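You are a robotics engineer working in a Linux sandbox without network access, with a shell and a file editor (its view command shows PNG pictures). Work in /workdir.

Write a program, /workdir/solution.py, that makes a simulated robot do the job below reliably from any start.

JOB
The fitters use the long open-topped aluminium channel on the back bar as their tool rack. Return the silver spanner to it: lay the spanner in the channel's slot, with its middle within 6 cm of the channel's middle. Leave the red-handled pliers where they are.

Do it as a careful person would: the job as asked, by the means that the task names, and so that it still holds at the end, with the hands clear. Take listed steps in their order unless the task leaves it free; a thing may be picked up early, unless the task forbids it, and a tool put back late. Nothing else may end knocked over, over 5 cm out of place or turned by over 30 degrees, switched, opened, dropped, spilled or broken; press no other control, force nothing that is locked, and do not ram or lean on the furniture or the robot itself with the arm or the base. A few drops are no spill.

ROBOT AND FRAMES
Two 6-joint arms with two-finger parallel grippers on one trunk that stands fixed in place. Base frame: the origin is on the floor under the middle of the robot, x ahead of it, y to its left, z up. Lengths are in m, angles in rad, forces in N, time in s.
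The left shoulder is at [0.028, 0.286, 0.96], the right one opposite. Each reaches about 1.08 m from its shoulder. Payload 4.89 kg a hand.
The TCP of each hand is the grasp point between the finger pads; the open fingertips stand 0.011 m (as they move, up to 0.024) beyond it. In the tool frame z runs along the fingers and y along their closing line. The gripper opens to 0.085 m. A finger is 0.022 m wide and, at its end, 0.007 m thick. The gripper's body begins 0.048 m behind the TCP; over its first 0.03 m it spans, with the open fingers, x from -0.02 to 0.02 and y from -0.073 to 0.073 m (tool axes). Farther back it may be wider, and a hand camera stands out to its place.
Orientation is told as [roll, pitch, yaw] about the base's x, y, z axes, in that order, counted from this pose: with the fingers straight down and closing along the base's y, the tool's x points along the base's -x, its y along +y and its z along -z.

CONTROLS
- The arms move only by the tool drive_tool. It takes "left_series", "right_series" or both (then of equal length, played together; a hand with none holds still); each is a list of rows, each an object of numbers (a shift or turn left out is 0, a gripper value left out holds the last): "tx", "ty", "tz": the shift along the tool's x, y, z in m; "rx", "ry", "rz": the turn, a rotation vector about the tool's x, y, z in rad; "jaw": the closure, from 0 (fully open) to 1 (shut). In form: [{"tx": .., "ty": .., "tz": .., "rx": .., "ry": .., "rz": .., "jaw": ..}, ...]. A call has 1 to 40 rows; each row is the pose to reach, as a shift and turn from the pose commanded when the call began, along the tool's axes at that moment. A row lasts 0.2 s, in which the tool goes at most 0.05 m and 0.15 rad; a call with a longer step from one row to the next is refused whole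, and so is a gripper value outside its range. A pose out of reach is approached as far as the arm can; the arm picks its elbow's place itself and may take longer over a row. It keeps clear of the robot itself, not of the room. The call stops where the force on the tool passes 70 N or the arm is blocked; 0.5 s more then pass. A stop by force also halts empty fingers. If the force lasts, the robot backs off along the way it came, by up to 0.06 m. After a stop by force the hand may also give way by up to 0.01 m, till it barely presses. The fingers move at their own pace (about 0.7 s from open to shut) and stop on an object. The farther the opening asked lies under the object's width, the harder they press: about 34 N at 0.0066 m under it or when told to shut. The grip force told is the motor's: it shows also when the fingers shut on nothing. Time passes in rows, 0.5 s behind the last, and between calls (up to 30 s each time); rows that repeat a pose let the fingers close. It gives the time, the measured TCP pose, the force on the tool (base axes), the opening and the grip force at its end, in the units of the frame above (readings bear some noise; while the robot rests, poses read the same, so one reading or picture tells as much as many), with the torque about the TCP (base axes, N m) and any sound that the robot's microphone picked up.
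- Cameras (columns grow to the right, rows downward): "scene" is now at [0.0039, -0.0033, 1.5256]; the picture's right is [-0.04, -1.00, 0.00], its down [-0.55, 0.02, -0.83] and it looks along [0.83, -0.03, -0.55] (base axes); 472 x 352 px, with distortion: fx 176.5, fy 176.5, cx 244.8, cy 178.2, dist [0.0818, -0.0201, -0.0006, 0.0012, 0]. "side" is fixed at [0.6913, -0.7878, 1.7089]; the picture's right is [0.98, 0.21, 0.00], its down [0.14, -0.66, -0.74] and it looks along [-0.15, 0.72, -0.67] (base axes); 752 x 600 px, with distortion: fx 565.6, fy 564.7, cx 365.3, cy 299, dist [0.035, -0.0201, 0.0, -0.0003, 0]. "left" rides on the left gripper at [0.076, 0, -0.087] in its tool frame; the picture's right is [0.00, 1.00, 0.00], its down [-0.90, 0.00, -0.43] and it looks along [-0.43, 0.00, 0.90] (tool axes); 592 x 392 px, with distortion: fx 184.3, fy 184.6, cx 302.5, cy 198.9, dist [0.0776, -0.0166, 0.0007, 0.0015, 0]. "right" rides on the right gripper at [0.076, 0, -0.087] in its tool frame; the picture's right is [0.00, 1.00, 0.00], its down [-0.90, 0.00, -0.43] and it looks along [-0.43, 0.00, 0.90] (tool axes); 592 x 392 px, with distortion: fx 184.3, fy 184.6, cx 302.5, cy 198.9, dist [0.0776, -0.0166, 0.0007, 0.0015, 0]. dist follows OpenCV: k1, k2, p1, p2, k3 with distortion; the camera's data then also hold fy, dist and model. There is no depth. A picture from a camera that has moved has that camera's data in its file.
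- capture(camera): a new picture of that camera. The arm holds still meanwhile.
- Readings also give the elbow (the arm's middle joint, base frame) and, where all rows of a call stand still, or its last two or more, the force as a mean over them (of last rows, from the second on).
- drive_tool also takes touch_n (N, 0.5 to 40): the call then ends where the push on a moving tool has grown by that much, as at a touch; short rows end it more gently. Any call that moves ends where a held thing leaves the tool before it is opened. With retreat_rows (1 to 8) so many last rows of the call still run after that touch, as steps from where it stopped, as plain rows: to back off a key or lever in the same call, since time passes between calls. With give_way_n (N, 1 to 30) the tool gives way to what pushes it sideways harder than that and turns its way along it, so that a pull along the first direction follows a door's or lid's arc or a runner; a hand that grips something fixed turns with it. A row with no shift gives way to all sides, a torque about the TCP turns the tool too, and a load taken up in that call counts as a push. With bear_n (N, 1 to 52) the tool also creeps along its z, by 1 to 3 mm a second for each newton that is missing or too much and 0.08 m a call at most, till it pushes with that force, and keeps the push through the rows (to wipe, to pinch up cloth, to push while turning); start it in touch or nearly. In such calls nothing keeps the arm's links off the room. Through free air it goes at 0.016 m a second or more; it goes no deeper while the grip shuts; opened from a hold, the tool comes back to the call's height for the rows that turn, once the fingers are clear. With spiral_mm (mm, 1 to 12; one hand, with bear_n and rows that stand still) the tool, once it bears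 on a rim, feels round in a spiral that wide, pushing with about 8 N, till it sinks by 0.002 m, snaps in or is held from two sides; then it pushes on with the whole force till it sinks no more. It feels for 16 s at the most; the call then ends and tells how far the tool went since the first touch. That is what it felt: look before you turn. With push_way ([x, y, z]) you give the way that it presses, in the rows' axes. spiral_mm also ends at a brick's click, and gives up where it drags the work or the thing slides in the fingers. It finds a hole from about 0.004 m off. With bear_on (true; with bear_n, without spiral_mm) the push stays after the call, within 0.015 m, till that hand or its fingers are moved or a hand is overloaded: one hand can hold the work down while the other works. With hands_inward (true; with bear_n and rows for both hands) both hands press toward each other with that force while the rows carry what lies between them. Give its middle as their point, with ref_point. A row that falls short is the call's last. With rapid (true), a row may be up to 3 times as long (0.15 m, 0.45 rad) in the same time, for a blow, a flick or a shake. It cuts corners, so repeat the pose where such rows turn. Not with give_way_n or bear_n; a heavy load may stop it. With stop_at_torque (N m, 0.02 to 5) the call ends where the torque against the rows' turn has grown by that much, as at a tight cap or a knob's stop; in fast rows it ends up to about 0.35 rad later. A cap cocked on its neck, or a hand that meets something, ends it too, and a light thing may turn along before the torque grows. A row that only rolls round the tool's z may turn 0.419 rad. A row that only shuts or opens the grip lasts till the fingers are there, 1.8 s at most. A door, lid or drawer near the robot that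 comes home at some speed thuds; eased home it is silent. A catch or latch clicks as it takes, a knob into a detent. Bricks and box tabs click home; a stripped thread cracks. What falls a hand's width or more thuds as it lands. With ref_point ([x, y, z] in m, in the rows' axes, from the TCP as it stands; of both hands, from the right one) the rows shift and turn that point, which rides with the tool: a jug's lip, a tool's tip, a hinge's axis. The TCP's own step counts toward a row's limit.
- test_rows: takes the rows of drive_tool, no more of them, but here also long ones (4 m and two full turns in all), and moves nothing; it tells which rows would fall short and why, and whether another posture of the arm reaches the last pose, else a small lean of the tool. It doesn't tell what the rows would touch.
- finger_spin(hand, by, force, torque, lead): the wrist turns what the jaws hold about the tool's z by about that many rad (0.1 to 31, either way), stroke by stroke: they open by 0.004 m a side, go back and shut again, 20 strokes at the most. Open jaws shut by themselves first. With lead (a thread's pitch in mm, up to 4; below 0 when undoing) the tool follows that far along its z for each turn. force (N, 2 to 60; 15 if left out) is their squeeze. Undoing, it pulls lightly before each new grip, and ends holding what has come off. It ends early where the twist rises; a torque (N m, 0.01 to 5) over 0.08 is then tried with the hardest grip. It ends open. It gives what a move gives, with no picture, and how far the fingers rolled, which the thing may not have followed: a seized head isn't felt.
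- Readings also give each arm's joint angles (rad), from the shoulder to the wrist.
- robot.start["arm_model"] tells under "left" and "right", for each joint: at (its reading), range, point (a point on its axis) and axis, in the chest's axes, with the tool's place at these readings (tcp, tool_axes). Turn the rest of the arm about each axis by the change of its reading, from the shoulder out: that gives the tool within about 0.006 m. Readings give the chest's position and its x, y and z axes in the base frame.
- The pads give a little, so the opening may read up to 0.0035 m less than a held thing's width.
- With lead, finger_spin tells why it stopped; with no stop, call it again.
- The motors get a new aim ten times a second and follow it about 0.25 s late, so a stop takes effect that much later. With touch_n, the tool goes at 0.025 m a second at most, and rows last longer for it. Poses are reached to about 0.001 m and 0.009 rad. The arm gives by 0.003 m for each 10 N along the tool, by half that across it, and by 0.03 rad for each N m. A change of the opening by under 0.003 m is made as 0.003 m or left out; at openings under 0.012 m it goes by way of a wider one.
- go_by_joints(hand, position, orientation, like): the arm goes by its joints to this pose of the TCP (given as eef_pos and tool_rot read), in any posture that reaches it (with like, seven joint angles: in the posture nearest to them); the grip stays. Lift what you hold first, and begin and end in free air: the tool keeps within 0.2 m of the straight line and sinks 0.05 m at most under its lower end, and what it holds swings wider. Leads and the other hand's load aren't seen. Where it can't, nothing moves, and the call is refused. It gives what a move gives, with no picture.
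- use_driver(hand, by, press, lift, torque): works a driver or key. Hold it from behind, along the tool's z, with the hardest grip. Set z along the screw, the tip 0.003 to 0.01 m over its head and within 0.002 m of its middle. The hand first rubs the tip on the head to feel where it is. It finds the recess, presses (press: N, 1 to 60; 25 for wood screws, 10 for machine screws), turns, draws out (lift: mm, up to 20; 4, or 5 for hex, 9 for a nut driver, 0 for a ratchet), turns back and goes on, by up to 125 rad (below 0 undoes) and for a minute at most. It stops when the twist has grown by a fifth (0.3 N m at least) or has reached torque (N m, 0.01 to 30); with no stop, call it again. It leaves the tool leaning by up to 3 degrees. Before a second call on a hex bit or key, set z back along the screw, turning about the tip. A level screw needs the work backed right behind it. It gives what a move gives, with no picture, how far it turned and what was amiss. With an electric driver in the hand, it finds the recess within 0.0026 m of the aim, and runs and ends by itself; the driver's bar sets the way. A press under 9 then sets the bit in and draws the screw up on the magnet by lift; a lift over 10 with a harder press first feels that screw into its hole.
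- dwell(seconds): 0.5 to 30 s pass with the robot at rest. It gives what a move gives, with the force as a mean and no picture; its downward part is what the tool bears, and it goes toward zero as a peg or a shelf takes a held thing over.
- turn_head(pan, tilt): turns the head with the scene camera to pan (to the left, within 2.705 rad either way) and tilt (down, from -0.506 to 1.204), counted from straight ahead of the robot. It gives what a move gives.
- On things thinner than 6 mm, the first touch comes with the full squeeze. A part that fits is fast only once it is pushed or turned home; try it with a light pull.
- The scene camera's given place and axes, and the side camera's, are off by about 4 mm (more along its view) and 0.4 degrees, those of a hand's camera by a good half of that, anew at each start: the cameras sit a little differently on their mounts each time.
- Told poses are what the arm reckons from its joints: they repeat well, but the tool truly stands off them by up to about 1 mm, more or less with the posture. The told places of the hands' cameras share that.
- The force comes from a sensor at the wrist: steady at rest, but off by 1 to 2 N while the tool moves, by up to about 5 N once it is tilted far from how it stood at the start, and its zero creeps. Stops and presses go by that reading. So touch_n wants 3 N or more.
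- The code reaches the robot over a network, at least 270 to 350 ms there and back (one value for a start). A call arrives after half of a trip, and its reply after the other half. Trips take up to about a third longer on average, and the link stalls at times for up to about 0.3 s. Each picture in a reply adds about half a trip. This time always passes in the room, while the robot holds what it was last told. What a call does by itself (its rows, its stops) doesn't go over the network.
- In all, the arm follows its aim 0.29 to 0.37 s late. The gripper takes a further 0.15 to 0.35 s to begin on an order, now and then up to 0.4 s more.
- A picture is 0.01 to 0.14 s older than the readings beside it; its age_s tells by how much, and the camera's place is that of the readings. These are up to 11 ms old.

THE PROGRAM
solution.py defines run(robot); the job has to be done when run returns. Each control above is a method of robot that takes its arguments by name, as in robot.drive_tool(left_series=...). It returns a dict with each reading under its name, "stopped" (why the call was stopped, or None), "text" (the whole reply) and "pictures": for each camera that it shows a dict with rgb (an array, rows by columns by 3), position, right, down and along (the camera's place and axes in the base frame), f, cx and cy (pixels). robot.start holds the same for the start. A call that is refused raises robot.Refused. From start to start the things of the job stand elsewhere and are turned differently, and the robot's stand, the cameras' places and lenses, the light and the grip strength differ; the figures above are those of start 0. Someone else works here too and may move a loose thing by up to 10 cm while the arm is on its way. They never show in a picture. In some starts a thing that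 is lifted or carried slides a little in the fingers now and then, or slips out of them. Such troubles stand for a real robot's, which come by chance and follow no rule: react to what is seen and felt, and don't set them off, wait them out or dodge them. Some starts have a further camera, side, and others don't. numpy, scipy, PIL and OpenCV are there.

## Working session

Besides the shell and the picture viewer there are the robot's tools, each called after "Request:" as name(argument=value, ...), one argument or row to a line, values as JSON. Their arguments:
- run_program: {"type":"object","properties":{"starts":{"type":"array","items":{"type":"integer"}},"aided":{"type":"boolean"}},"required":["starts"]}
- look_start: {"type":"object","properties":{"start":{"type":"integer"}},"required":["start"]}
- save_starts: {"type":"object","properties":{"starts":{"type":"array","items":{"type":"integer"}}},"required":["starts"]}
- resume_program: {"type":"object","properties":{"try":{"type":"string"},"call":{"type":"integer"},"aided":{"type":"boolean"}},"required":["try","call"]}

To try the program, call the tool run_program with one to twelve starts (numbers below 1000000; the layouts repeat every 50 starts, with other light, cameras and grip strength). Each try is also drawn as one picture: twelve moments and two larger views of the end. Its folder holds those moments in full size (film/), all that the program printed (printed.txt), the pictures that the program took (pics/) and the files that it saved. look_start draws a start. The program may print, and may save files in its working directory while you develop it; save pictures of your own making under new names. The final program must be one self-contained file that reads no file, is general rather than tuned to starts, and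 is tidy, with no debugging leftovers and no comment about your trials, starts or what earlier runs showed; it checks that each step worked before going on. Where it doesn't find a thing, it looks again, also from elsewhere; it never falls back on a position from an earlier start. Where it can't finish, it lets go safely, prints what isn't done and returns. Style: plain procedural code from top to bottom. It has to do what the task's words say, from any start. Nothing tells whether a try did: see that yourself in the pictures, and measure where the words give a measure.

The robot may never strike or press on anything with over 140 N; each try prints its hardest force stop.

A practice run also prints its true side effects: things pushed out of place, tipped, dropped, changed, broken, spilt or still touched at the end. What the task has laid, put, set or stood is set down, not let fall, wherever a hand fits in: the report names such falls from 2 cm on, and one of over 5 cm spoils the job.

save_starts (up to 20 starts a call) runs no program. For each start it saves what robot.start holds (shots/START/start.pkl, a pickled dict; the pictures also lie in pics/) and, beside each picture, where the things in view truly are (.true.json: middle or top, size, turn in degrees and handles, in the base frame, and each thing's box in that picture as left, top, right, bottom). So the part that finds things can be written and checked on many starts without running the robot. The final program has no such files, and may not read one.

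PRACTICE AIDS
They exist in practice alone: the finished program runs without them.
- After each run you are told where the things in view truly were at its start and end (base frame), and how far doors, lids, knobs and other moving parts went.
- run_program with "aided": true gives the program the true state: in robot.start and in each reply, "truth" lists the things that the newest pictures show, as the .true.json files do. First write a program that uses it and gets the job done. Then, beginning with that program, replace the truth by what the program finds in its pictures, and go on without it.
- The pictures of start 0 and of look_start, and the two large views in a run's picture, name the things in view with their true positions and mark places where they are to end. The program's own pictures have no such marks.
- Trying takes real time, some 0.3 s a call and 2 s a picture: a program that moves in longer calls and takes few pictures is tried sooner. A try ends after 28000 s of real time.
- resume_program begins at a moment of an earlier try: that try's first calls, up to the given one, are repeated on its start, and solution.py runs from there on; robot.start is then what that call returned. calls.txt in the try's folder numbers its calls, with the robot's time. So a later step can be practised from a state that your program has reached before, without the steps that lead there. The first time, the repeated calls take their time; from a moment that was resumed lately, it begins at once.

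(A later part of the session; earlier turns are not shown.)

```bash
        one, two = (image * plain * seen_one * seen_two for image in (one, two))
        scores.append((one * two).sum() / np.sqrt((one * one).sum() * (two * two).sum() + 1e-3))
    scores = np.array(scores)
    if scores.max() < 0.35:
        return None
    return np.average(heights, weights=np.clip(scores - 0.9 * scores.max(), 0, None))


# ---------------------------------------------------------------- seeing the channel

def channel_shades(across, eye_across, eye_height):
    """Expected log brightness along the sight lines through points across the channel at rim height."""
    slant = (across - eye_across) / eye_height
    at_floor = across + slant * (CHANNEL_HEIGHT - CHANNEL_FLOOR)
    at_counter = across + slant * CHANNEL_HEIGHT
    slot, rim = np.abs(across) < SLOT_HALF, np.abs(across) < CHANNEL_HALF
    floor = slot & (np.abs(at_floor) < SLOT_HALF)
    outer_wall = (np.abs(at_counter) < CHANNEL_HALF) | (at_counter * across < 0)
    return np.float32(np.select([floor, slot, rim, outer_wall], [-0.2, -1.0, 0.0, -0.6], 0.0))


def channel_response(view, centre, angle, along, margin, cell):
    """How well the channel's cross-section matches, and whether it is seen, by place along and shift across a line."""
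    rim = centre + CHANNEL_HEIGHT * UP
    section, shifts = steps(0.064, cell), steps(margin, cell)
    pad = len(section) // 2
    shade, seen = from_above(view, level_grid(rim, angle, along, steps((pad + len(shifts) // 2) * cell, cell)))
    eye = (view["position"] - rim) @ np.array([heading(angle + np.pi / 2), UP]).T
    pixel = max(np.linalg.norm(eye) / view["f"] / cell, 1.0)
    soften = cv2.getGaussianKernel(2 * int(3 * pixel) + 1, pixel, cv2.CV_32F).T
    model = np.gradient(cv2.filter2D(channel_shades(section, *eye)[None], -1, soften), axis=1)
    peak, energy = np.abs(model).max(), (model ** 2).sum()
    seen = cv2.erode(seen, np.ones(soften.shape, np.uint8))
    slope = peak * np.tanh(np.gradient(cv2.filter2D(shade, -1, soften), axis=1) / peak) * seen
    near_edges = cv2.dilate(np.float32(np.abs(model) > 0.05 * peak), np.ones((1, 4 * int(pixel) + 1), np.uint8))
    match = cv2.filter2D(slope, -1, model) / np.sqrt(energy * (cv2.filter2D(slope ** 2, -1, near_edges) + 0.1 * energy))
    cover = np.float32(cv2.filter2D(seen, -1, model ** 2 / energy) > 0.8)
    return (match * cover)[:, pad:-pad], cover[:, pad:-pad]


def fit_channel(view, centre, angle, along, margin, cell):
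    """Refines a guessed centre line; also gives the match and the cover at each place along it."""
    for margin in (margin, 6 * cell):
        match, cover = channel_response(view, centre, angle, along, margin, cell)
        columns, rows = np.meshgrid(np.arange(match.shape[1]), np.arange(len(along)))
        turns = steps(margin, cell / 2) / along[-1]
        lines = [np.dstack([columns + turn * along[:, None] / cell, rows]) for turn in turns]
        totals = np.array([sample(match, line).sum(0) for line in lines])
        best, shift = np.unravel_index(totals.argmax(), totals.shape)
        centre = centre + steps(margin, cell)[shift] * heading(angle + np.pi / 2)
        angle += np.arctan(turns[best])
    return centre, angle, sample(match, lines[best])[:, shift], sample(cover, lines[best])[:, shift]


def channel_guesses(views, top):
    """Long dark bands with brighter counter on both sides, as (centre, angle)."""
    cell, eye = 0.005, np.mean([view["position"] for view in views], 0)
    centre, span = np.array([eye[0] + 0.2, eye[1], top]), steps(0.75, cell)
    maps = [from_above(view, level_grid(centre + CHANNEL_HEIGHT / 2 * UP, 0, span, span)) for view in views]
    size = len(span)
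    bands = []
    for angle in np.radians(np.arange(0, 180, 2)):
        turn = cv2.getRotationMatrix2D((size // 2, size // 2), -np.degrees(angle), 1)
        votes = 0
        for images in maps:
            shade, seen = (cv2.warpAffine(image, turn, (size, size)) for image in images)
            before, after = (np.roll(cv2.blur(shade, (3, 3)), shift, 1) for shift in (11, -11))
            darkness = np.minimum(before, after) - cv2.blur(shade, (9, 3)) - 0.5 * np.abs(before - after)
            votes = votes + np.clip(darkness - 0.1, -0.1, 0.3) * (cv2.blur(seen, (25, 3)) > 0.99)
        votes = cv2.blur(votes, (1, round(CHANNEL_LENGTH / cell)), borderType=cv2.BORDER_CONSTANT)
        for _ in range(2):
            i, j = np.unravel_index(votes.argmax(), votes.shape)
            bands.append((votes[i, j], centre + span[i] * heading(angle) + span[j] * heading(angle + np.pi / 2), angle))
            votes[:, max(j - 10, 0):j + 11] = -1
    guesses = []
    for _, place, angle in sorted(bands, key=lambda band: -band[0]):
        if all(abs((place - p) @ heading(a + np.pi / 2)) > 0.05 or abs(np.sin(angle - a)) > 0.15 for p, a in guesses):
            guesses.append((place, angle))
    return guesses[:3]


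def find_channel(views, top):
    """Middle and angle of the channel, or None unless both its section and its ends show clearly."""
    along = steps(0.7, 0.004)
    inside = np.float32(np.abs(along[:, None] - along) < CHANNEL_LENGTH / 2)
    found, best_gain = None, 40
    for centre, angle in channel_guesses(views, top):
        centres, angles, matches, covers = zip(*(fit_channel(view, centre, angle, along, 0.03, 0.001) for view in views))
        weights = np.clip(np.sum(matches, 1), 1e-3, None) ** 2
        evidence = np.sum(matches, 0) - 0.35 * np.sum(covers, 0)
        gain = inside @ evidence - (1 - inside) @ np.clip(evidence, 0, None)
        likely = along[gain > gain.max() - 1.5]
        if gain.max() > best_gain and np.ptp(likely) < 0.04:
            angle, best_gain = np.average(angles, weights=weights), gain.max()
            found = np.average(centres, 0, weights) + likely.mean() * heading(angle), angle
    return found


def refit_channel(job, view, near, spanner, shifts=(0,)):
    """Corrects the channel's line from a close view, leaving out what the spanner hides; False if it is not there."""
    hidden = np.zeros_like(view["free"])
    pixels = project(view, on_spanner(spanner, SPANNER_EDGES[0]))
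    for parts in ((0,), (1, 2), (3, 4)):
        cv2.fillConvexPoly(hidden, cv2.convexHull(np.int32(pixels[np.isin(SPANNER_PART, parts)])), 1)
    view = {**view, "free": view["free"] * (1 - cv2.dilate(hidden, np.ones((5, 5), np.uint8)))}
    place = channel_coordinates(job, near)[0]
    for shift in shifts:
        centre, angle, match, cover = fit_channel(view, on_channel(job, place, shift, 0), job.angle,
                                                  steps(0.16, 0.004), 0.016, 0.0004)
        if cover.sum() >= 10 and match.sum() > 0.45 * cover.sum():
            job.middle, job.angle = (centre - place * heading(angle)) * [1, 1, 0], angle
            return True
    return False


# ---------------------------------------------------------------- seeing the spanner

def outline(millimetres, height, spacing=2.5):
    """Starts and ends of short even pieces of a line on the spanner, in metres."""
    points = np.array(millimetres, float)
    run = np.r_[0, np.cumsum(np.linalg.norm(np.diff(points, axis=0), axis=1))]
    at = np.linspace(0, run[-1], int(run[-1] / spacing) + 2)
    ends = np.stack([np.interp(at, run, points[:, 0]), np.interp(at, run, points[:, 1]), height + 0 * at], 1) / 1000
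    return np.stack([ends[:-1], ends[1:]])


CIRCLE = np.array([heading(angle)[:2] for angle in np.linspace(0, 2 * np.pi, 25)])
SHANK = np.hstack([outline([(-64, 5.5), (0, 5.2), (40, 5.3), (58, 6.5)], 1, 5),
                   outline([(-64, -6), (0, -6.3), (40, -7.3), (60, -9.7)], 1, 5)])
JAW = np.hstack([outline([(60, 7), (62.5, 10.5), (66, 13), (72, 14.6), (78, 13.5), (83, 10.5)], 0),
                 outline([(82, 10.3), (68.5, 6.7), (67.5, 0.5), (71.8, -7.5), (86, -3.4)], 1),
                 outline([(87, -5.5), (83, -10.2), (78, -12.6), (72, -13.2), (66, -12.2), (63, -10.3)], 0)])
RING = np.hstack([outline(CIRCLE * radius + [-76, -0.5], 3) for radius in (10.8, 6.7)])
SPANNER_EDGES = np.hstack([SHANK, JAW, RING])
# Five parts are scored: the shank, and the crosswise and the lengthwise edges of the jaw and of the ring.
LENGTHWISE = np.abs(SPANNER_EDGES[1] - SPANNER_EDGES[0]).argmax(1) == 0
SPANNER_PART = np.repeat([-1, 1, 3], [SHANK.shape[1], JAW.shape[1], RING.shape[1]]) + LENGTHWISE
PART_WEIGHTS = np.float32([(SPANNER_PART == part) / (SPANNER_PART == part).sum() for part in range(5)])


def edge_field(shade, free, soft):
    """Edge directions as doubled-angle vectors, so that bright and dark chrome look alike."""
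    gx, gy = cv2.Sobel(shade, cv2.CV_32F, 1, 0) / 8, cv2.Sobel(shade, cv2.CV_32F, 0, 1) / 8
    weight = free / (gx * gx + gy * gy + soft * soft)
    return np.dstack([(gx * gx - gy * gy) * weight, 2 * gx * gy * weight])


def blend(parts):
    """One score from those of the parts; the poorest part counts heavily."""
    return (parts[0] + parts.sum(0)) / 9 + parts.min(0) / 3


def part_scores(view, field, poses):
    points = np.einsum("nij,epj->enpi", spanner_axes(poses), SPANNER_EDGES, optimize=True) + poses[:, None, :3]
    first, second = project(view, points)
    du, dv = np.moveaxis(second - first, -1, 0)
    edges = sample(field, (first + second) / 2)
    match = (edges[..., 0] * (dv * dv - du * du) - edges[..., 1] * 2 * du * dv) / (du * du + dv * dv + 1e-9)
    return PART_WEIGHTS @ (match + 0.15 * (1 - sample(view["free"], (first + second) / 2))).T


def fit_spanner(view, pose, spread):
    """Refines a pose by matching the outline; spread says how far each number may be off. Gives pose and score."""
    random = np.random.default_rng(0)
    edges = edge_field(view["shade"], view["free"], 0.05)
    pixel = np.linalg.norm(pose[:3] - view["position"]) / view["f"]
    for scale, soften in ((1, 0.002), (0.6, 0.0015), (0.3, 0.001), (0.15, 0.0005)):
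        field = blur(edges, max(soften / pixel, 0.6))
        for _ in range(4):
            poses = pose + random.normal(size=(200, 6)) * spread * scale * random.uniform(0.1, 0.7, (200, 1))
            poses[0] = pose
            parts = part_scores(view, field, poses)
            best = (parts[0] + parts.sum(0)).argmax()
            pose = poses[best]
    return pose, blend(parts[:, best])


def spanner_guesses(view, centre, reach, count):
    """Level poses at the height of centre at which the outline roughly matches, with their scores."""
    cell, pad = 0.002, 46
    span = steps(reach + pad * cell, cell / 2)
    grid = level_grid(centre, 0, span, span)
    shade, seen = from_above(view, grid)
    field = blur(edge_field(shade, cv2.erode(seen, np.ones((3, 3), np.uint8)), 0.025), 1.5)[::2, ::2]
    layers = [field @ np.float32([np.cos(angle), -np.sin(angle)]) for angle in np.arange(16) * np.pi / 8]
    grid = grid[::2, ::2][pad:-pad, pad:-pad]
    size = len(grid)
    best, best_yaw = np.full((size, size), -1.0), np.zeros((size, size))
    for yaw in np.radians(np.arange(0, 360, 3)):
        first, second = SPANNER_EDGES @ Rotation.from_euler("z", yaw).as_matrix().T
        directions = np.int32(np.round(np.arctan2(*(second - first).T[1::-1]) * 16 / np.pi)) % 16
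        rows, columns = np.int32(np.round((first + second).T[:2] / 2 / cell)) + pad
        parts = np.zeros((5, size, size), np.float32)
        for part, direction, i, j in zip(SPANNER_PART, directions, rows, columns):
            parts[part] += layers[direction][i:i + size, j:j + size]
        score = blend(parts * PART_WEIGHTS.max(1)[:, None, None])
        best_yaw[score > best] = yaw
        best = np.maximum(best, score)
    guesses = []
    for _ in range(count):
        i, j = np.unravel_index(best.argmax(), best.shape)
        guesses.append((np.r_[grid[i, j], best_yaw[i, j], 0, 0], best[i, j]))
        best[max(i - 8, 0):i + 9, max(j - 8, 0):j + 9] = -1
    return guesses


def find_spanner(job, view, centre, reach, heights):
    """Fitted poses and their scores, best first, for a spanner at one of these heights, either face up."""
    guesses = [guess for height in heights for guess in spanner_guesses(view, at_height(job, centre, height), reach, 4)]
    spread = [0.004, 0.004, 0.004, 0.04, 0.06 * (len(heights) > 1), 0]
    fits = [fit_spanner(view, pose + [0, 0, 0, 0, 0, roll], spread)
            for pose, _ in sorted(guesses, key=lambda guess: -guess[1])[:4] for roll in (0, np.pi)]
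    return sorted(fits, key=lambda fit: -fit[1])


# ---------------------------------------------------------------- the steps of the job

def survey(job):
    """Looks over the counter with both hands, from further places if need be, until the channel is found."""
    for ahead, aside in ((0.52, 0.0), (0.62, 0.0), (0.44, 0.0), (0.56, 0.12), (0.56, -0.12)):
        if job.hand:
            rise(job, job.hand, LOOK_HEIGHT)
        order = sorted(HANDS, key=lambda hand: hand != job.hand)
        job.hand = None
        views = {hand: [] for hand in HANDS}
        for spacing in (0.30, 0.16):
            for hand in order:
                tip = np.array([ahead, aside + spacing * HANDS[hand], 1.25])
                move(job, hand, tip, 0.0, np.array([0, -0.17, 0]), FULL_OPENING)
            for hand in order:
                views[hand].append(take_view(job, hand))
        if not job.calibration:
            tops = {hand: counter_height(*views[hand]) for hand in HANDS}
            if None in tops.values() or abs(tops["left"] - tops["right"]) > 0.025:
                continue
            job.top = np.mean(list(tops.values()))
            job.calibration = {hand: (np.mean([camera_offset(view) for view in views[hand]]), tops[hand]) for hand in HANDS}
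        job.views = [corrected(job, hand, view) for hand in HANDS for view in views[hand]]
        found = find_channel(job.views, job.top)
        if found:
            job.middle, job.angle = found[0] * [1, 1, 0], found[1]
            return True
    return False


def places_to_search(job):
    """Likely spanner poses in the survey's pictures, then a sweep of the counter about the channel."""
    fits = []
    for view in job.views:
        for pose, score in find_spanner(job, view, view["position"] + [0.2, 0, 0], 0.3, [SHANK_HEIGHT]):
            on_line = abs(channel_coordinates(job, pose[:3])[1]) < 0.04
            fits.append((pose, score - 0.1 * on_line))
    places = []
    for pose, score in sorted(fits, key=lambda fit: -fit[1]):
        if score > 0.25 and all(np.linalg.norm(pose[:3] - other[:3]) > 0.08 for other in places):
            places.append(pose)
    sweep = [np.r_[on_channel(job, along, across, SHANK_HEIGHT), job.angle, 0, 0]
             for across in (0.02, 0.2) for along in (0, 0.18, 0.36, -0.18, -0.36)]
    return places[:3] + sweep


def choose_hand(job, place):
    """The hand to take the spanner from a place, and whether it can also bring it to the slot."""
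    take = {hand: arm_posture(job, hand, at_height(job, place, 0))[1] for hand in HANDS}
    bring = {hand: arm_posture(job, hand, on_channel(job, 0, 0, CARRY_HEIGHT))[1] for hand in HANDS}
    bringers = [hand for hand in HANDS if bring[hand] <= max(FULL_STRETCH + 0.017, min(bring.values()))]
    able = [hand for hand in bringers if take[hand] <= max(FULL_STRETCH + 0.007, min(take.values()))]
    if able:
        return min(able, key=lambda hand: max(take[hand], bring[hand]) - 0.02 * (hand == job.hand)), True
    return min(take, key=take.get), False


def grip_yaw(job, hand, spanner):
    """The hand's yaw along the spanner, with the camera over the jaw if the wrist allows."""
    if abs(wrist_turn(job, hand, spanner[:3], spanner[3] + np.pi)) < 2.75:
        return spanner[3] + np.pi
    return spanner[3]


def inspect(job, guess):
    """Follows up a guess with close looks until the spanner lies under the hand; gives its pose or None."""
    for _ in range(5):
        hand = choose_hand(job, guess)[0]
        work_with(job, hand)
        rise(job, hand, CARRY_HEIGHT + 0.01)
        move(job, hand, at_height(job, guess, LOOK_HEIGHT), grip_yaw(job, hand, guess), opening=FULL_OPENING)
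        view = look(job, hand)
        spanner, score = find_spanner(job, view, guess, 0.15, [SHANK_HEIGHT, 0.016, 0.028])[0]
        settled = np.linalg.norm(spanner[:2] - guess[:2]) < 0.025 and abs(wrap(spanner[3] - guess[3])) < 0.3
        if settled and score > 0.35 and choose_hand(job, spanner)[0] == hand:
            if abs(channel_coordinates(job, spanner[:3])[1]) < 0.13:
                refit_channel(job, view, spanner[:3], spanner)
            return spanner
        if score < (0.35 if settled else 0.24):
            return None
        guess = spanner
    return None


def locate_spanner(job):
    """The spanner's pose from a close look: where it was last known, else wherever a search leads."""
    spanner = None if job.last_seen is None else inspect(job, job.last_seen)
    if spanner is None and (job.last_seen is None or survey(job)):
        for guess in places_to_search(job):
            spanner = inspect(job, guess)
            if spanner is not None:
                break
    return spanner


def lies_in_slot(job, spanner):
    ends = channel_coordinates(job, on_spanner(spanner, JAW_AND_RING))
    return (np.abs(ends[:, :2]) < [CHANNEL_LENGTH / 2, 0.010]).all() and (ends[:, 2] < 0.017).all()


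def channel_height_at(job, points):
    along, across, _ = np.abs(channel_coordinates(job, points)).T
    heights = np.select([across < SLOT_HALF - 0.002, across < CHANNEL_HALF + 0.002], [CHANNEL_FLOOR, CHANNEL_HEIGHT], 0)
    return heights * (along < CHANNEL_LENGTH / 2 + 0.015)


def plan_grip(job, spanner):
    """A place along the shank and an opening at which the fingers get down beside it, or None."""
    plans = []
    for place in steps(0.05, 0.005):
        point = on_spanner(spanner, [place, 0, 0])
        for opening in (0.029, 0.021):
            floor = 0
            for thickness, relief in ((PAD_THICKNESS, 0), (BACK_THICKNESS, BACK_STEP)):
                footprint = level_grid(point, spanner[3], steps(FINGER_HALF, 0.001), steps(opening / 2 + thickness, 0.0005))
                floor = max(floor, channel_height_at(job, footprint.reshape(-1, 3)).max() - relief)
            shortfall = floor - max(point[2] - job.top - SHANK_HEIGHT, 0)
            failures = sum(abs(place - other) < 0.02 for other in job.failed_grips)
            if shortfall < 0.005:
                plans.append((abs(place) - opening + 10 * max(shortfall, 0) + 0.03 * failures, place, opening))
    return min(plans)[1:] if plans else None


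def pick_up(job, hand, spanner, place, opening):
    """Grips the shank, checking up to the last that it lies between the fingers, and lifts it to carrying height."""
    yaw = grip_yaw(job, hand, spanner)
    spread = [0.006, 0.006, 0.004, 0.05, 0.03, 0]
    for _ in range(3):
        point = on_spanner(spanner, [place, -0.0006, 0])
        above = point + (CARRY_HEIGHT - SHANK_HEIGHT) * UP
        move(job, hand, above, yaw, opening=opening, step=0.02)
        spanner, score = fit_spanner(look(job, hand), spanner, spread)
        if score < 0.3:
            return False
        yaw += wrap(2 * (spanner[3] - yaw)) / 2
        now = hand_pose(job, hand)
        miss = on_spanner(spanner, [place, -0.0006, 0]) - now.tip
        if abs(miss @ now.axes[:, 1]) < 0.003 and abs(miss @ now.axes[:, 0]) < 0.008:
            break

    point = on_spanner(spanner, [place, -0.0006, 0])
    shank = on_spanner(spanner, np.outer(steps(SPANNER_HALF, 0.002), [1, 0, 0]))
    on_counter = not channel_height_at(job, shank).any()
    depth = -0.014 if on_counter else point[2] - job.top - 0.007
    move(job, hand, point + 0.025 * UP, yaw, lean_to_reach(job, hand, point), step=0.01, touch_n=TOUCH_N)
    touched = lower(job, hand, depth)
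    tip = hand_pose(job, hand).tip
    spanner, score = fit_spanner(look(job, hand), spanner, spread)
    off_centre = (on_spanner(spanner, [place, 0, 0]) - tip) @ heading(yaw + np.pi / 2)
    if score < 0.28 or abs(off_centre) > opening / 2 - 0.004:
        return False

    set_opening(job, hand, 0)
    if not is_holding(job, hand):
        job.failed_grips.append(place)
        set_opening(job, hand, opening)
        return False
    lift = CARRY_HEIGHT + SHANK_HEIGHT - (shank[:, 2].min() - job.top)
    if on_counter and touched:
        job.top, lift = tip[2], CARRY_HEIGHT
    now = hand_pose(job, hand)
    middle = np.array([-place * np.sign(np.cos(spanner[3] - yaw + np.pi)), 0, -SHANK_HEIGHT])
    job.grip = SimpleNamespace(middle=middle, axes=now.axes.T @ spanner_axes(spanner))
    move(job, hand, now.tip + lift * UP, step=0.01)
    return is_holding(job, hand)


def held_pose(job, hand):
    """The pose of the spanner as it last sat in the fingers."""
    now = hand_pose(job, hand)
    angles = Rotation.from_matrix(now.axes @ job.grip.axes).as_euler("xyz")
    return np.r_[now.tip + now.axes @ job.grip.middle, angles[::-1]]


def see_held(job, hand, view):
    """Measures how the spanner sits in the fingers; None if it is not seen there."""
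    view = {**view, "free": np.ones_like(view["free"])}
    expected = held_pose(job, hand)
    spanner, score = fit_spanner(view, expected, [0.005, 0.005, 0.004, 0.03, 0.06, 0])
    if score < 0.4:
        guesses = [expected + np.r_[slide * heading(expected[3]), 0, pitch, 0]
                   for slide in (-0.015, 0, 0.015) for pitch in (-0.2, 0, 0.2)]
        fits = [fit_spanner(view, guess, [0.008, 0.008, 0.005, 0.03, 0.12, 0]) for guess in guesses]
        spanner, score = max(fits + [(spanner, score)], key=lambda fit: fit[1])
    if score < 0.3:
        return None
    spanner = fit_spanner(view, spanner, [0.002, 0.002, 0.002, 0.01, 0.03, 0])[0]
    now = hand_pose(job, hand)
    job.grip = SimpleNamespace(middle=(spanner[:3] - now.tip) @ now.axes, axes=now.axes.T @ spanner_axes(spanner))
    return spanner


def carry(job, hand, goal, step):
    """Brings the spanner, level and parallel to the channel, over a point; False if it slipped out."""
    along = heading(job.angle)
    axis = job.grip.axes[:, 0] * np.sign(job.grip.axes[0, 0])
    now = hand_pose(job, hand)
    options = []
    for direction in (job.angle, job.angle + np.pi):
        yaw = direction + np.pi + np.arctan2(axis[1], axis[0])
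        lean = -np.arcsin(axis[2]) * heading(direction + np.pi / 2)
        middle = at_height(job, goal, CARRY_HEIGHT + SHANK_HEIGHT)
        tip = middle - tool_axes(yaw, lean) @ job.grip.middle
        lean = lean_to_reach(job, hand, tip, along, lean)
        tip = middle - tool_axes(yaw, lean) @ job.grip.middle
        turn = wrist_turn(job, hand, tip, yaw)
        cost = abs(turn - wrist_turn(job, hand, now.tip, now.yaw)) + 10 * (abs(turn) > 2.85)
        options.append((cost, tip, yaw, lean))
    _, tip, yaw, lean = min(options, key=lambda option: option[0])
    move(job, hand, tip, yaw, lean, step=step)
    job.last_seen = held_pose(job, hand)
    return is_holding(job, hand)


def bare_spot(job, hands):
    """A place beside the channel where the survey saw nothing lying and that these hands reach."""
    spots = []
    for across in (LANE, LANE + 0.05):
        for along in steps(0.4, 0.025):
            spot = on_channel(job, along, across, 0)
            grid = level_grid(spot, job.angle, steps(0.11, 0.003), steps(0.033, 0.003))
            details = [np.abs(detail).max() for detail, seen in (grain(view, grid) for view in job.views) if seen.all()]
            stretch = max(arm_posture(job, hand, spot + CARRY_HEIGHT * UP)[1] for hand in hands)
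            clutter = max(np.median(details) - 0.1, 0) if details else 1
            spots.append((10 * clutter + 20 * max(stretch - FULL_STRETCH, 0) + abs(along) + across, spot))
    return min(spots, key=lambda spot: spot[0])[1]


def set_down(job, hand, hands):
    """Lays the spanner on bare counter, for one of these hands to take it afresh."""
    if carry(job, hand, bare_spot(job, hands), 0.025):
        lower(job, hand, -0.01)
        set_opening(job, hand, 0.029)
        rise(job, hand, CARRY_HEIGHT)


def lay_in_slot(job, hand):
    """Carries the spanner to the slot, lines it up by sight and lets go once it is inside. False if it is still held."""
    if not carry(job, hand, on_channel(job, 0, LANE, 0), 0.025):
        return True
    view = look(job, hand)
    spanner = see_held(job, hand, view)
    if spanner is None or abs(job.grip.axes[2, 0]) > 0.17 or (np.abs(job.grip.middle + SHANK_HEIGHT * UP) > [0.025, 0.006, 0.007]).any():
        return False
    if not refit_channel(job, view, spanner[:3], spanner, sorted(steps(0.12, 0.02), key=abs)):
        return False

    for attempt in range(8):
        if not carry(job, hand, on_channel(job, 0, 0, 0), 0.02):
            return True
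        misses = slot_misses(job, hand)
        if misses is None:
            return False
        if (misses > np.array([0.0010, 0.0020]) + 0.0003 * attempt).any():
            continue
        lower(job, hand, CHANNEL_HEIGHT - BACK_STEP - 0.006)
        if not is_holding(job, hand):
            return True
        misses = slot_misses(job, hand)
        depth = CHANNEL_HEIGHT - (hand_pose(job, hand).tip[2] - job.top)
        if misses is not None and (misses < [0.0026, 0.005]).all() and depth > 0.0025:
            job.last_seen = held_pose(job, hand)
            set_opening(job, hand, max(job.readings[hand + "_opening"], 0.0136) + 0.0042)
            return True
        rise(job, hand, CARRY_HEIGHT)
    return False


def slot_misses(job, hand):
    """How far the held spanner's jaw and ring are from the slot's centre line, both seen in one picture."""
    view = look(job, hand)
    spanner = see_held(job, hand, view)
    if spanner is None or not refit_channel(job, view, spanner[:3], spanner):
        return None
    return np.abs(channel_coordinates(job, on_spanner(spanner, JAW_AND_RING))[:, 1])


def return_spanner(job):
    """Works until the spanner is seen in the middle of the slot. Gives None, or what is not done."""
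    if not survey(job):
        return "the channel was not found"
    for _ in range(12):
        spanner = job.last_seen = locate_spanner(job)
        if spanner is None:
            return "the spanner was not found"
        hand = job.hand
        if lies_in_slot(job, spanner):
            if not survey(job):
                return "the spanner is in the slot, but its place could not be checked"
            along, across, _ = channel_coordinates(job, spanner[:3])
            if abs(along) < MIDDLE_TOLERANCE and abs(across) < SLOT_HALF:
                print(f"Done: the spanner lies in the slot, {abs(along) * 100:.1f} cm from the channel's middle.")
                return None
            continue
        grip = plan_grip(job, spanner)
        if grip is None:
            return "the fingers find no room beside the spanner"
        if pick_up(job, hand, spanner, *grip):
            if not choose_hand(job, spanner)[1]:
                set_down(job, hand, HANDS)
            elif not lay_in_slot(job, hand):
                set_down(job, hand, [hand])
    return "the spanner could not be laid in the middle of the slot"


def run(robot):
    job = SimpleNamespace(robot=robot, readings=dict(robot.start), hand=None, top=None, calibration=None, views=[],
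                          middle=None, angle=None, last_seen=None, grip=None, failed_grips=[])
    problem = return_spanner(job)
    if problem:
        print("Not done:", problem + ".")
E
cat > dev/tail.py <<'E'

# ---- development logging
import pickle as _pk, time as _tm
_LOG=[]; _F=[]; _T={}
def _fmt(x):
    if isinstance(x,np.ndarray): return np.array2string(x,precision=4,suppress_small=True,max_line_width=200) if x.size<10 else 'arr'
    if isinstance(x,(float,np.floating)): return '%.4f'%x
    if isinstance(x,(tuple,list)): return '('+', '.join(_fmt(i) for i in x[:3])+(' ..' if len(x)>3 else '')+')'
    if isinstance(x,(dict,SimpleNamespace)): return '.'
    return str(x)
def _w(s): _F.append(s)
def _trace(name,extra=None):
    f=globals()[name]
    def g(*a,**k):
        r=f(*a,**k)
        _w('%s(%s) -> %s %s'%(name,', '.join(_fmt(i) for i in a if _fmt(i)!='.'),_fmt(r),extra(a,r) if extra else ''))
        return r
    globals()[name]=g
def _st(a,r):
    j,h=a[0],a[1]; R=j.readings
    return '| t %s tip %s open %s F %s %s'%(R['time_s'],_fmt(hand_pose(j,h).tip),R[h+'_opening'],R[h+'_wrist_force'],(R['stopped'] or '')[:75])
for _n in ('move','set_opening'): _trace(_n,_st)
for _n in ('counter_height','camera_offset','find_channel','find_spanner','inspect','plan_grip','pick_up','slot_misses','lay_in_slot','bare_spot','lies_in_slot','set_down','drag_clear','nudge_into_slot','push_to_middle'):
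    if _n in globals(): _trace(_n)
_trace('refit_channel',lambda a,r:_fmt(a[0].middle)+' %.2f top %.4f'%(np.degrees(a[0].angle),a[0].top))
_trace('see_held',lambda a,r:'grip '+_fmt(a[0].grip.middle)+_fmt(a[0].grip.axes[:,0]))
def take_view(job,hand):
    r=job.robot.capture(camera=hand)
    for t in r.get('truth') or []: _T[t['name']]=t
    st={k:v for k,v in job.readings.items() if k not in('pictures','text','truth')}
    _LOG.append(dict(tag='survey' if job.hand is None else 'close',hand=hand,pic=r['pictures'][hand],truth=dict(_T),state=st,top=job.top,cal=job.calibration))
    s=_T.get('spanner')
    _w('PIC %d %s'%(len(_LOG)-1,hand)+(' TRUE %s %s tilt %s'%(s['centre'],s['yaw'],s['tilt']) if s else ''))
    return make_view(r['pictures'][hand],job.readings[hand+'_opening'])
_run=run
def run(robot):
    t=_tm.process_time()
    try: _run(robot)
    finally:
        _pk.dump(_LOG,open('log.pkl','wb')); open('trace.txt','w').write('\n'.join(_F)+'\n')
        print('pics',len(_LOG),'picks',sum(l.startswith('pick_up') for l in _F),'slips',sum('held thing left' in l for l in _F),'cpu %.0f'%(_tm.process_time()-t))
E
cat dev/main.py dev/tail.py > solution.py; python3 -c "import solution"
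```

```text
(no output)
```

Request:
run_program(
  starts=[52,7],
  aided=true,
)

```text
start 52: the program ran to its end; ended at 69 s after 39 calls; force stops 0; side effects: none; picture: runs/005_start52/film.png
truly, at the start (base frame, m): spanner middle [0.531, -0.058, 1.034], turned -92.0 degrees; aluminium channel middle [0.675, -0.06, 1.042], turned 8.0 degrees; pliers middle [0.518, -0.249, 1.038], turned 90.0 degrees; face mask middle [0.692, 0.463, 1.031], its own corners [[0.611, 0.402, 1.031], [0.783, 0.426, 1.031], [0.774, 0.52, 1.031], [0.602, 0.495, 1.032]], 100% lying open
truly, at the end (base frame, m): spanner middle [0.675, -0.057, 1.037], turned -81.0 degrees; aluminium channel middle [0.675, -0.06, 1.042], turned 8.0 degrees; pliers middle [0.518, -0.249, 1.038], turned 90.0 degrees; face mask middle [0.692, 0.463, 1.031], its own corners [[0.611, 0.402, 1.031], [0.783, 0.426, 1.031], [0.774, 0.52, 1.031], [0.602, 0.495, 1.032]], 100% lying open
Done: the spanner lies in the slot, 0.1 cm from the channel's middle.
pics 16 picks 1 slips 1 cpu 11

start 7: the program ran to its end; ended at 67 s after 39 calls; force stops 0; side effects: none; picture: runs/005_start7/film.png
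truly, at the start (base frame, m): spanner middle [0.675, 0.162, 1.034], turned 82.0 degrees; aluminium channel middle [0.875, -0.21, 1.042], turned 8.0 degrees
truly, at the end (base frame, m): spanner middle [0.876, -0.208, 1.037], turned 99.0 degrees; aluminium channel middle [0.874, -0.21, 1.042], turned 8.0 degrees; pliers middle [0.718, -0.399, 1.038], turned 90.0 degrees
Done: the spanner lies in the slot, 0.2 cm from the channel's middle.
pics 16 picks 1 slips 0 cpu 11
```

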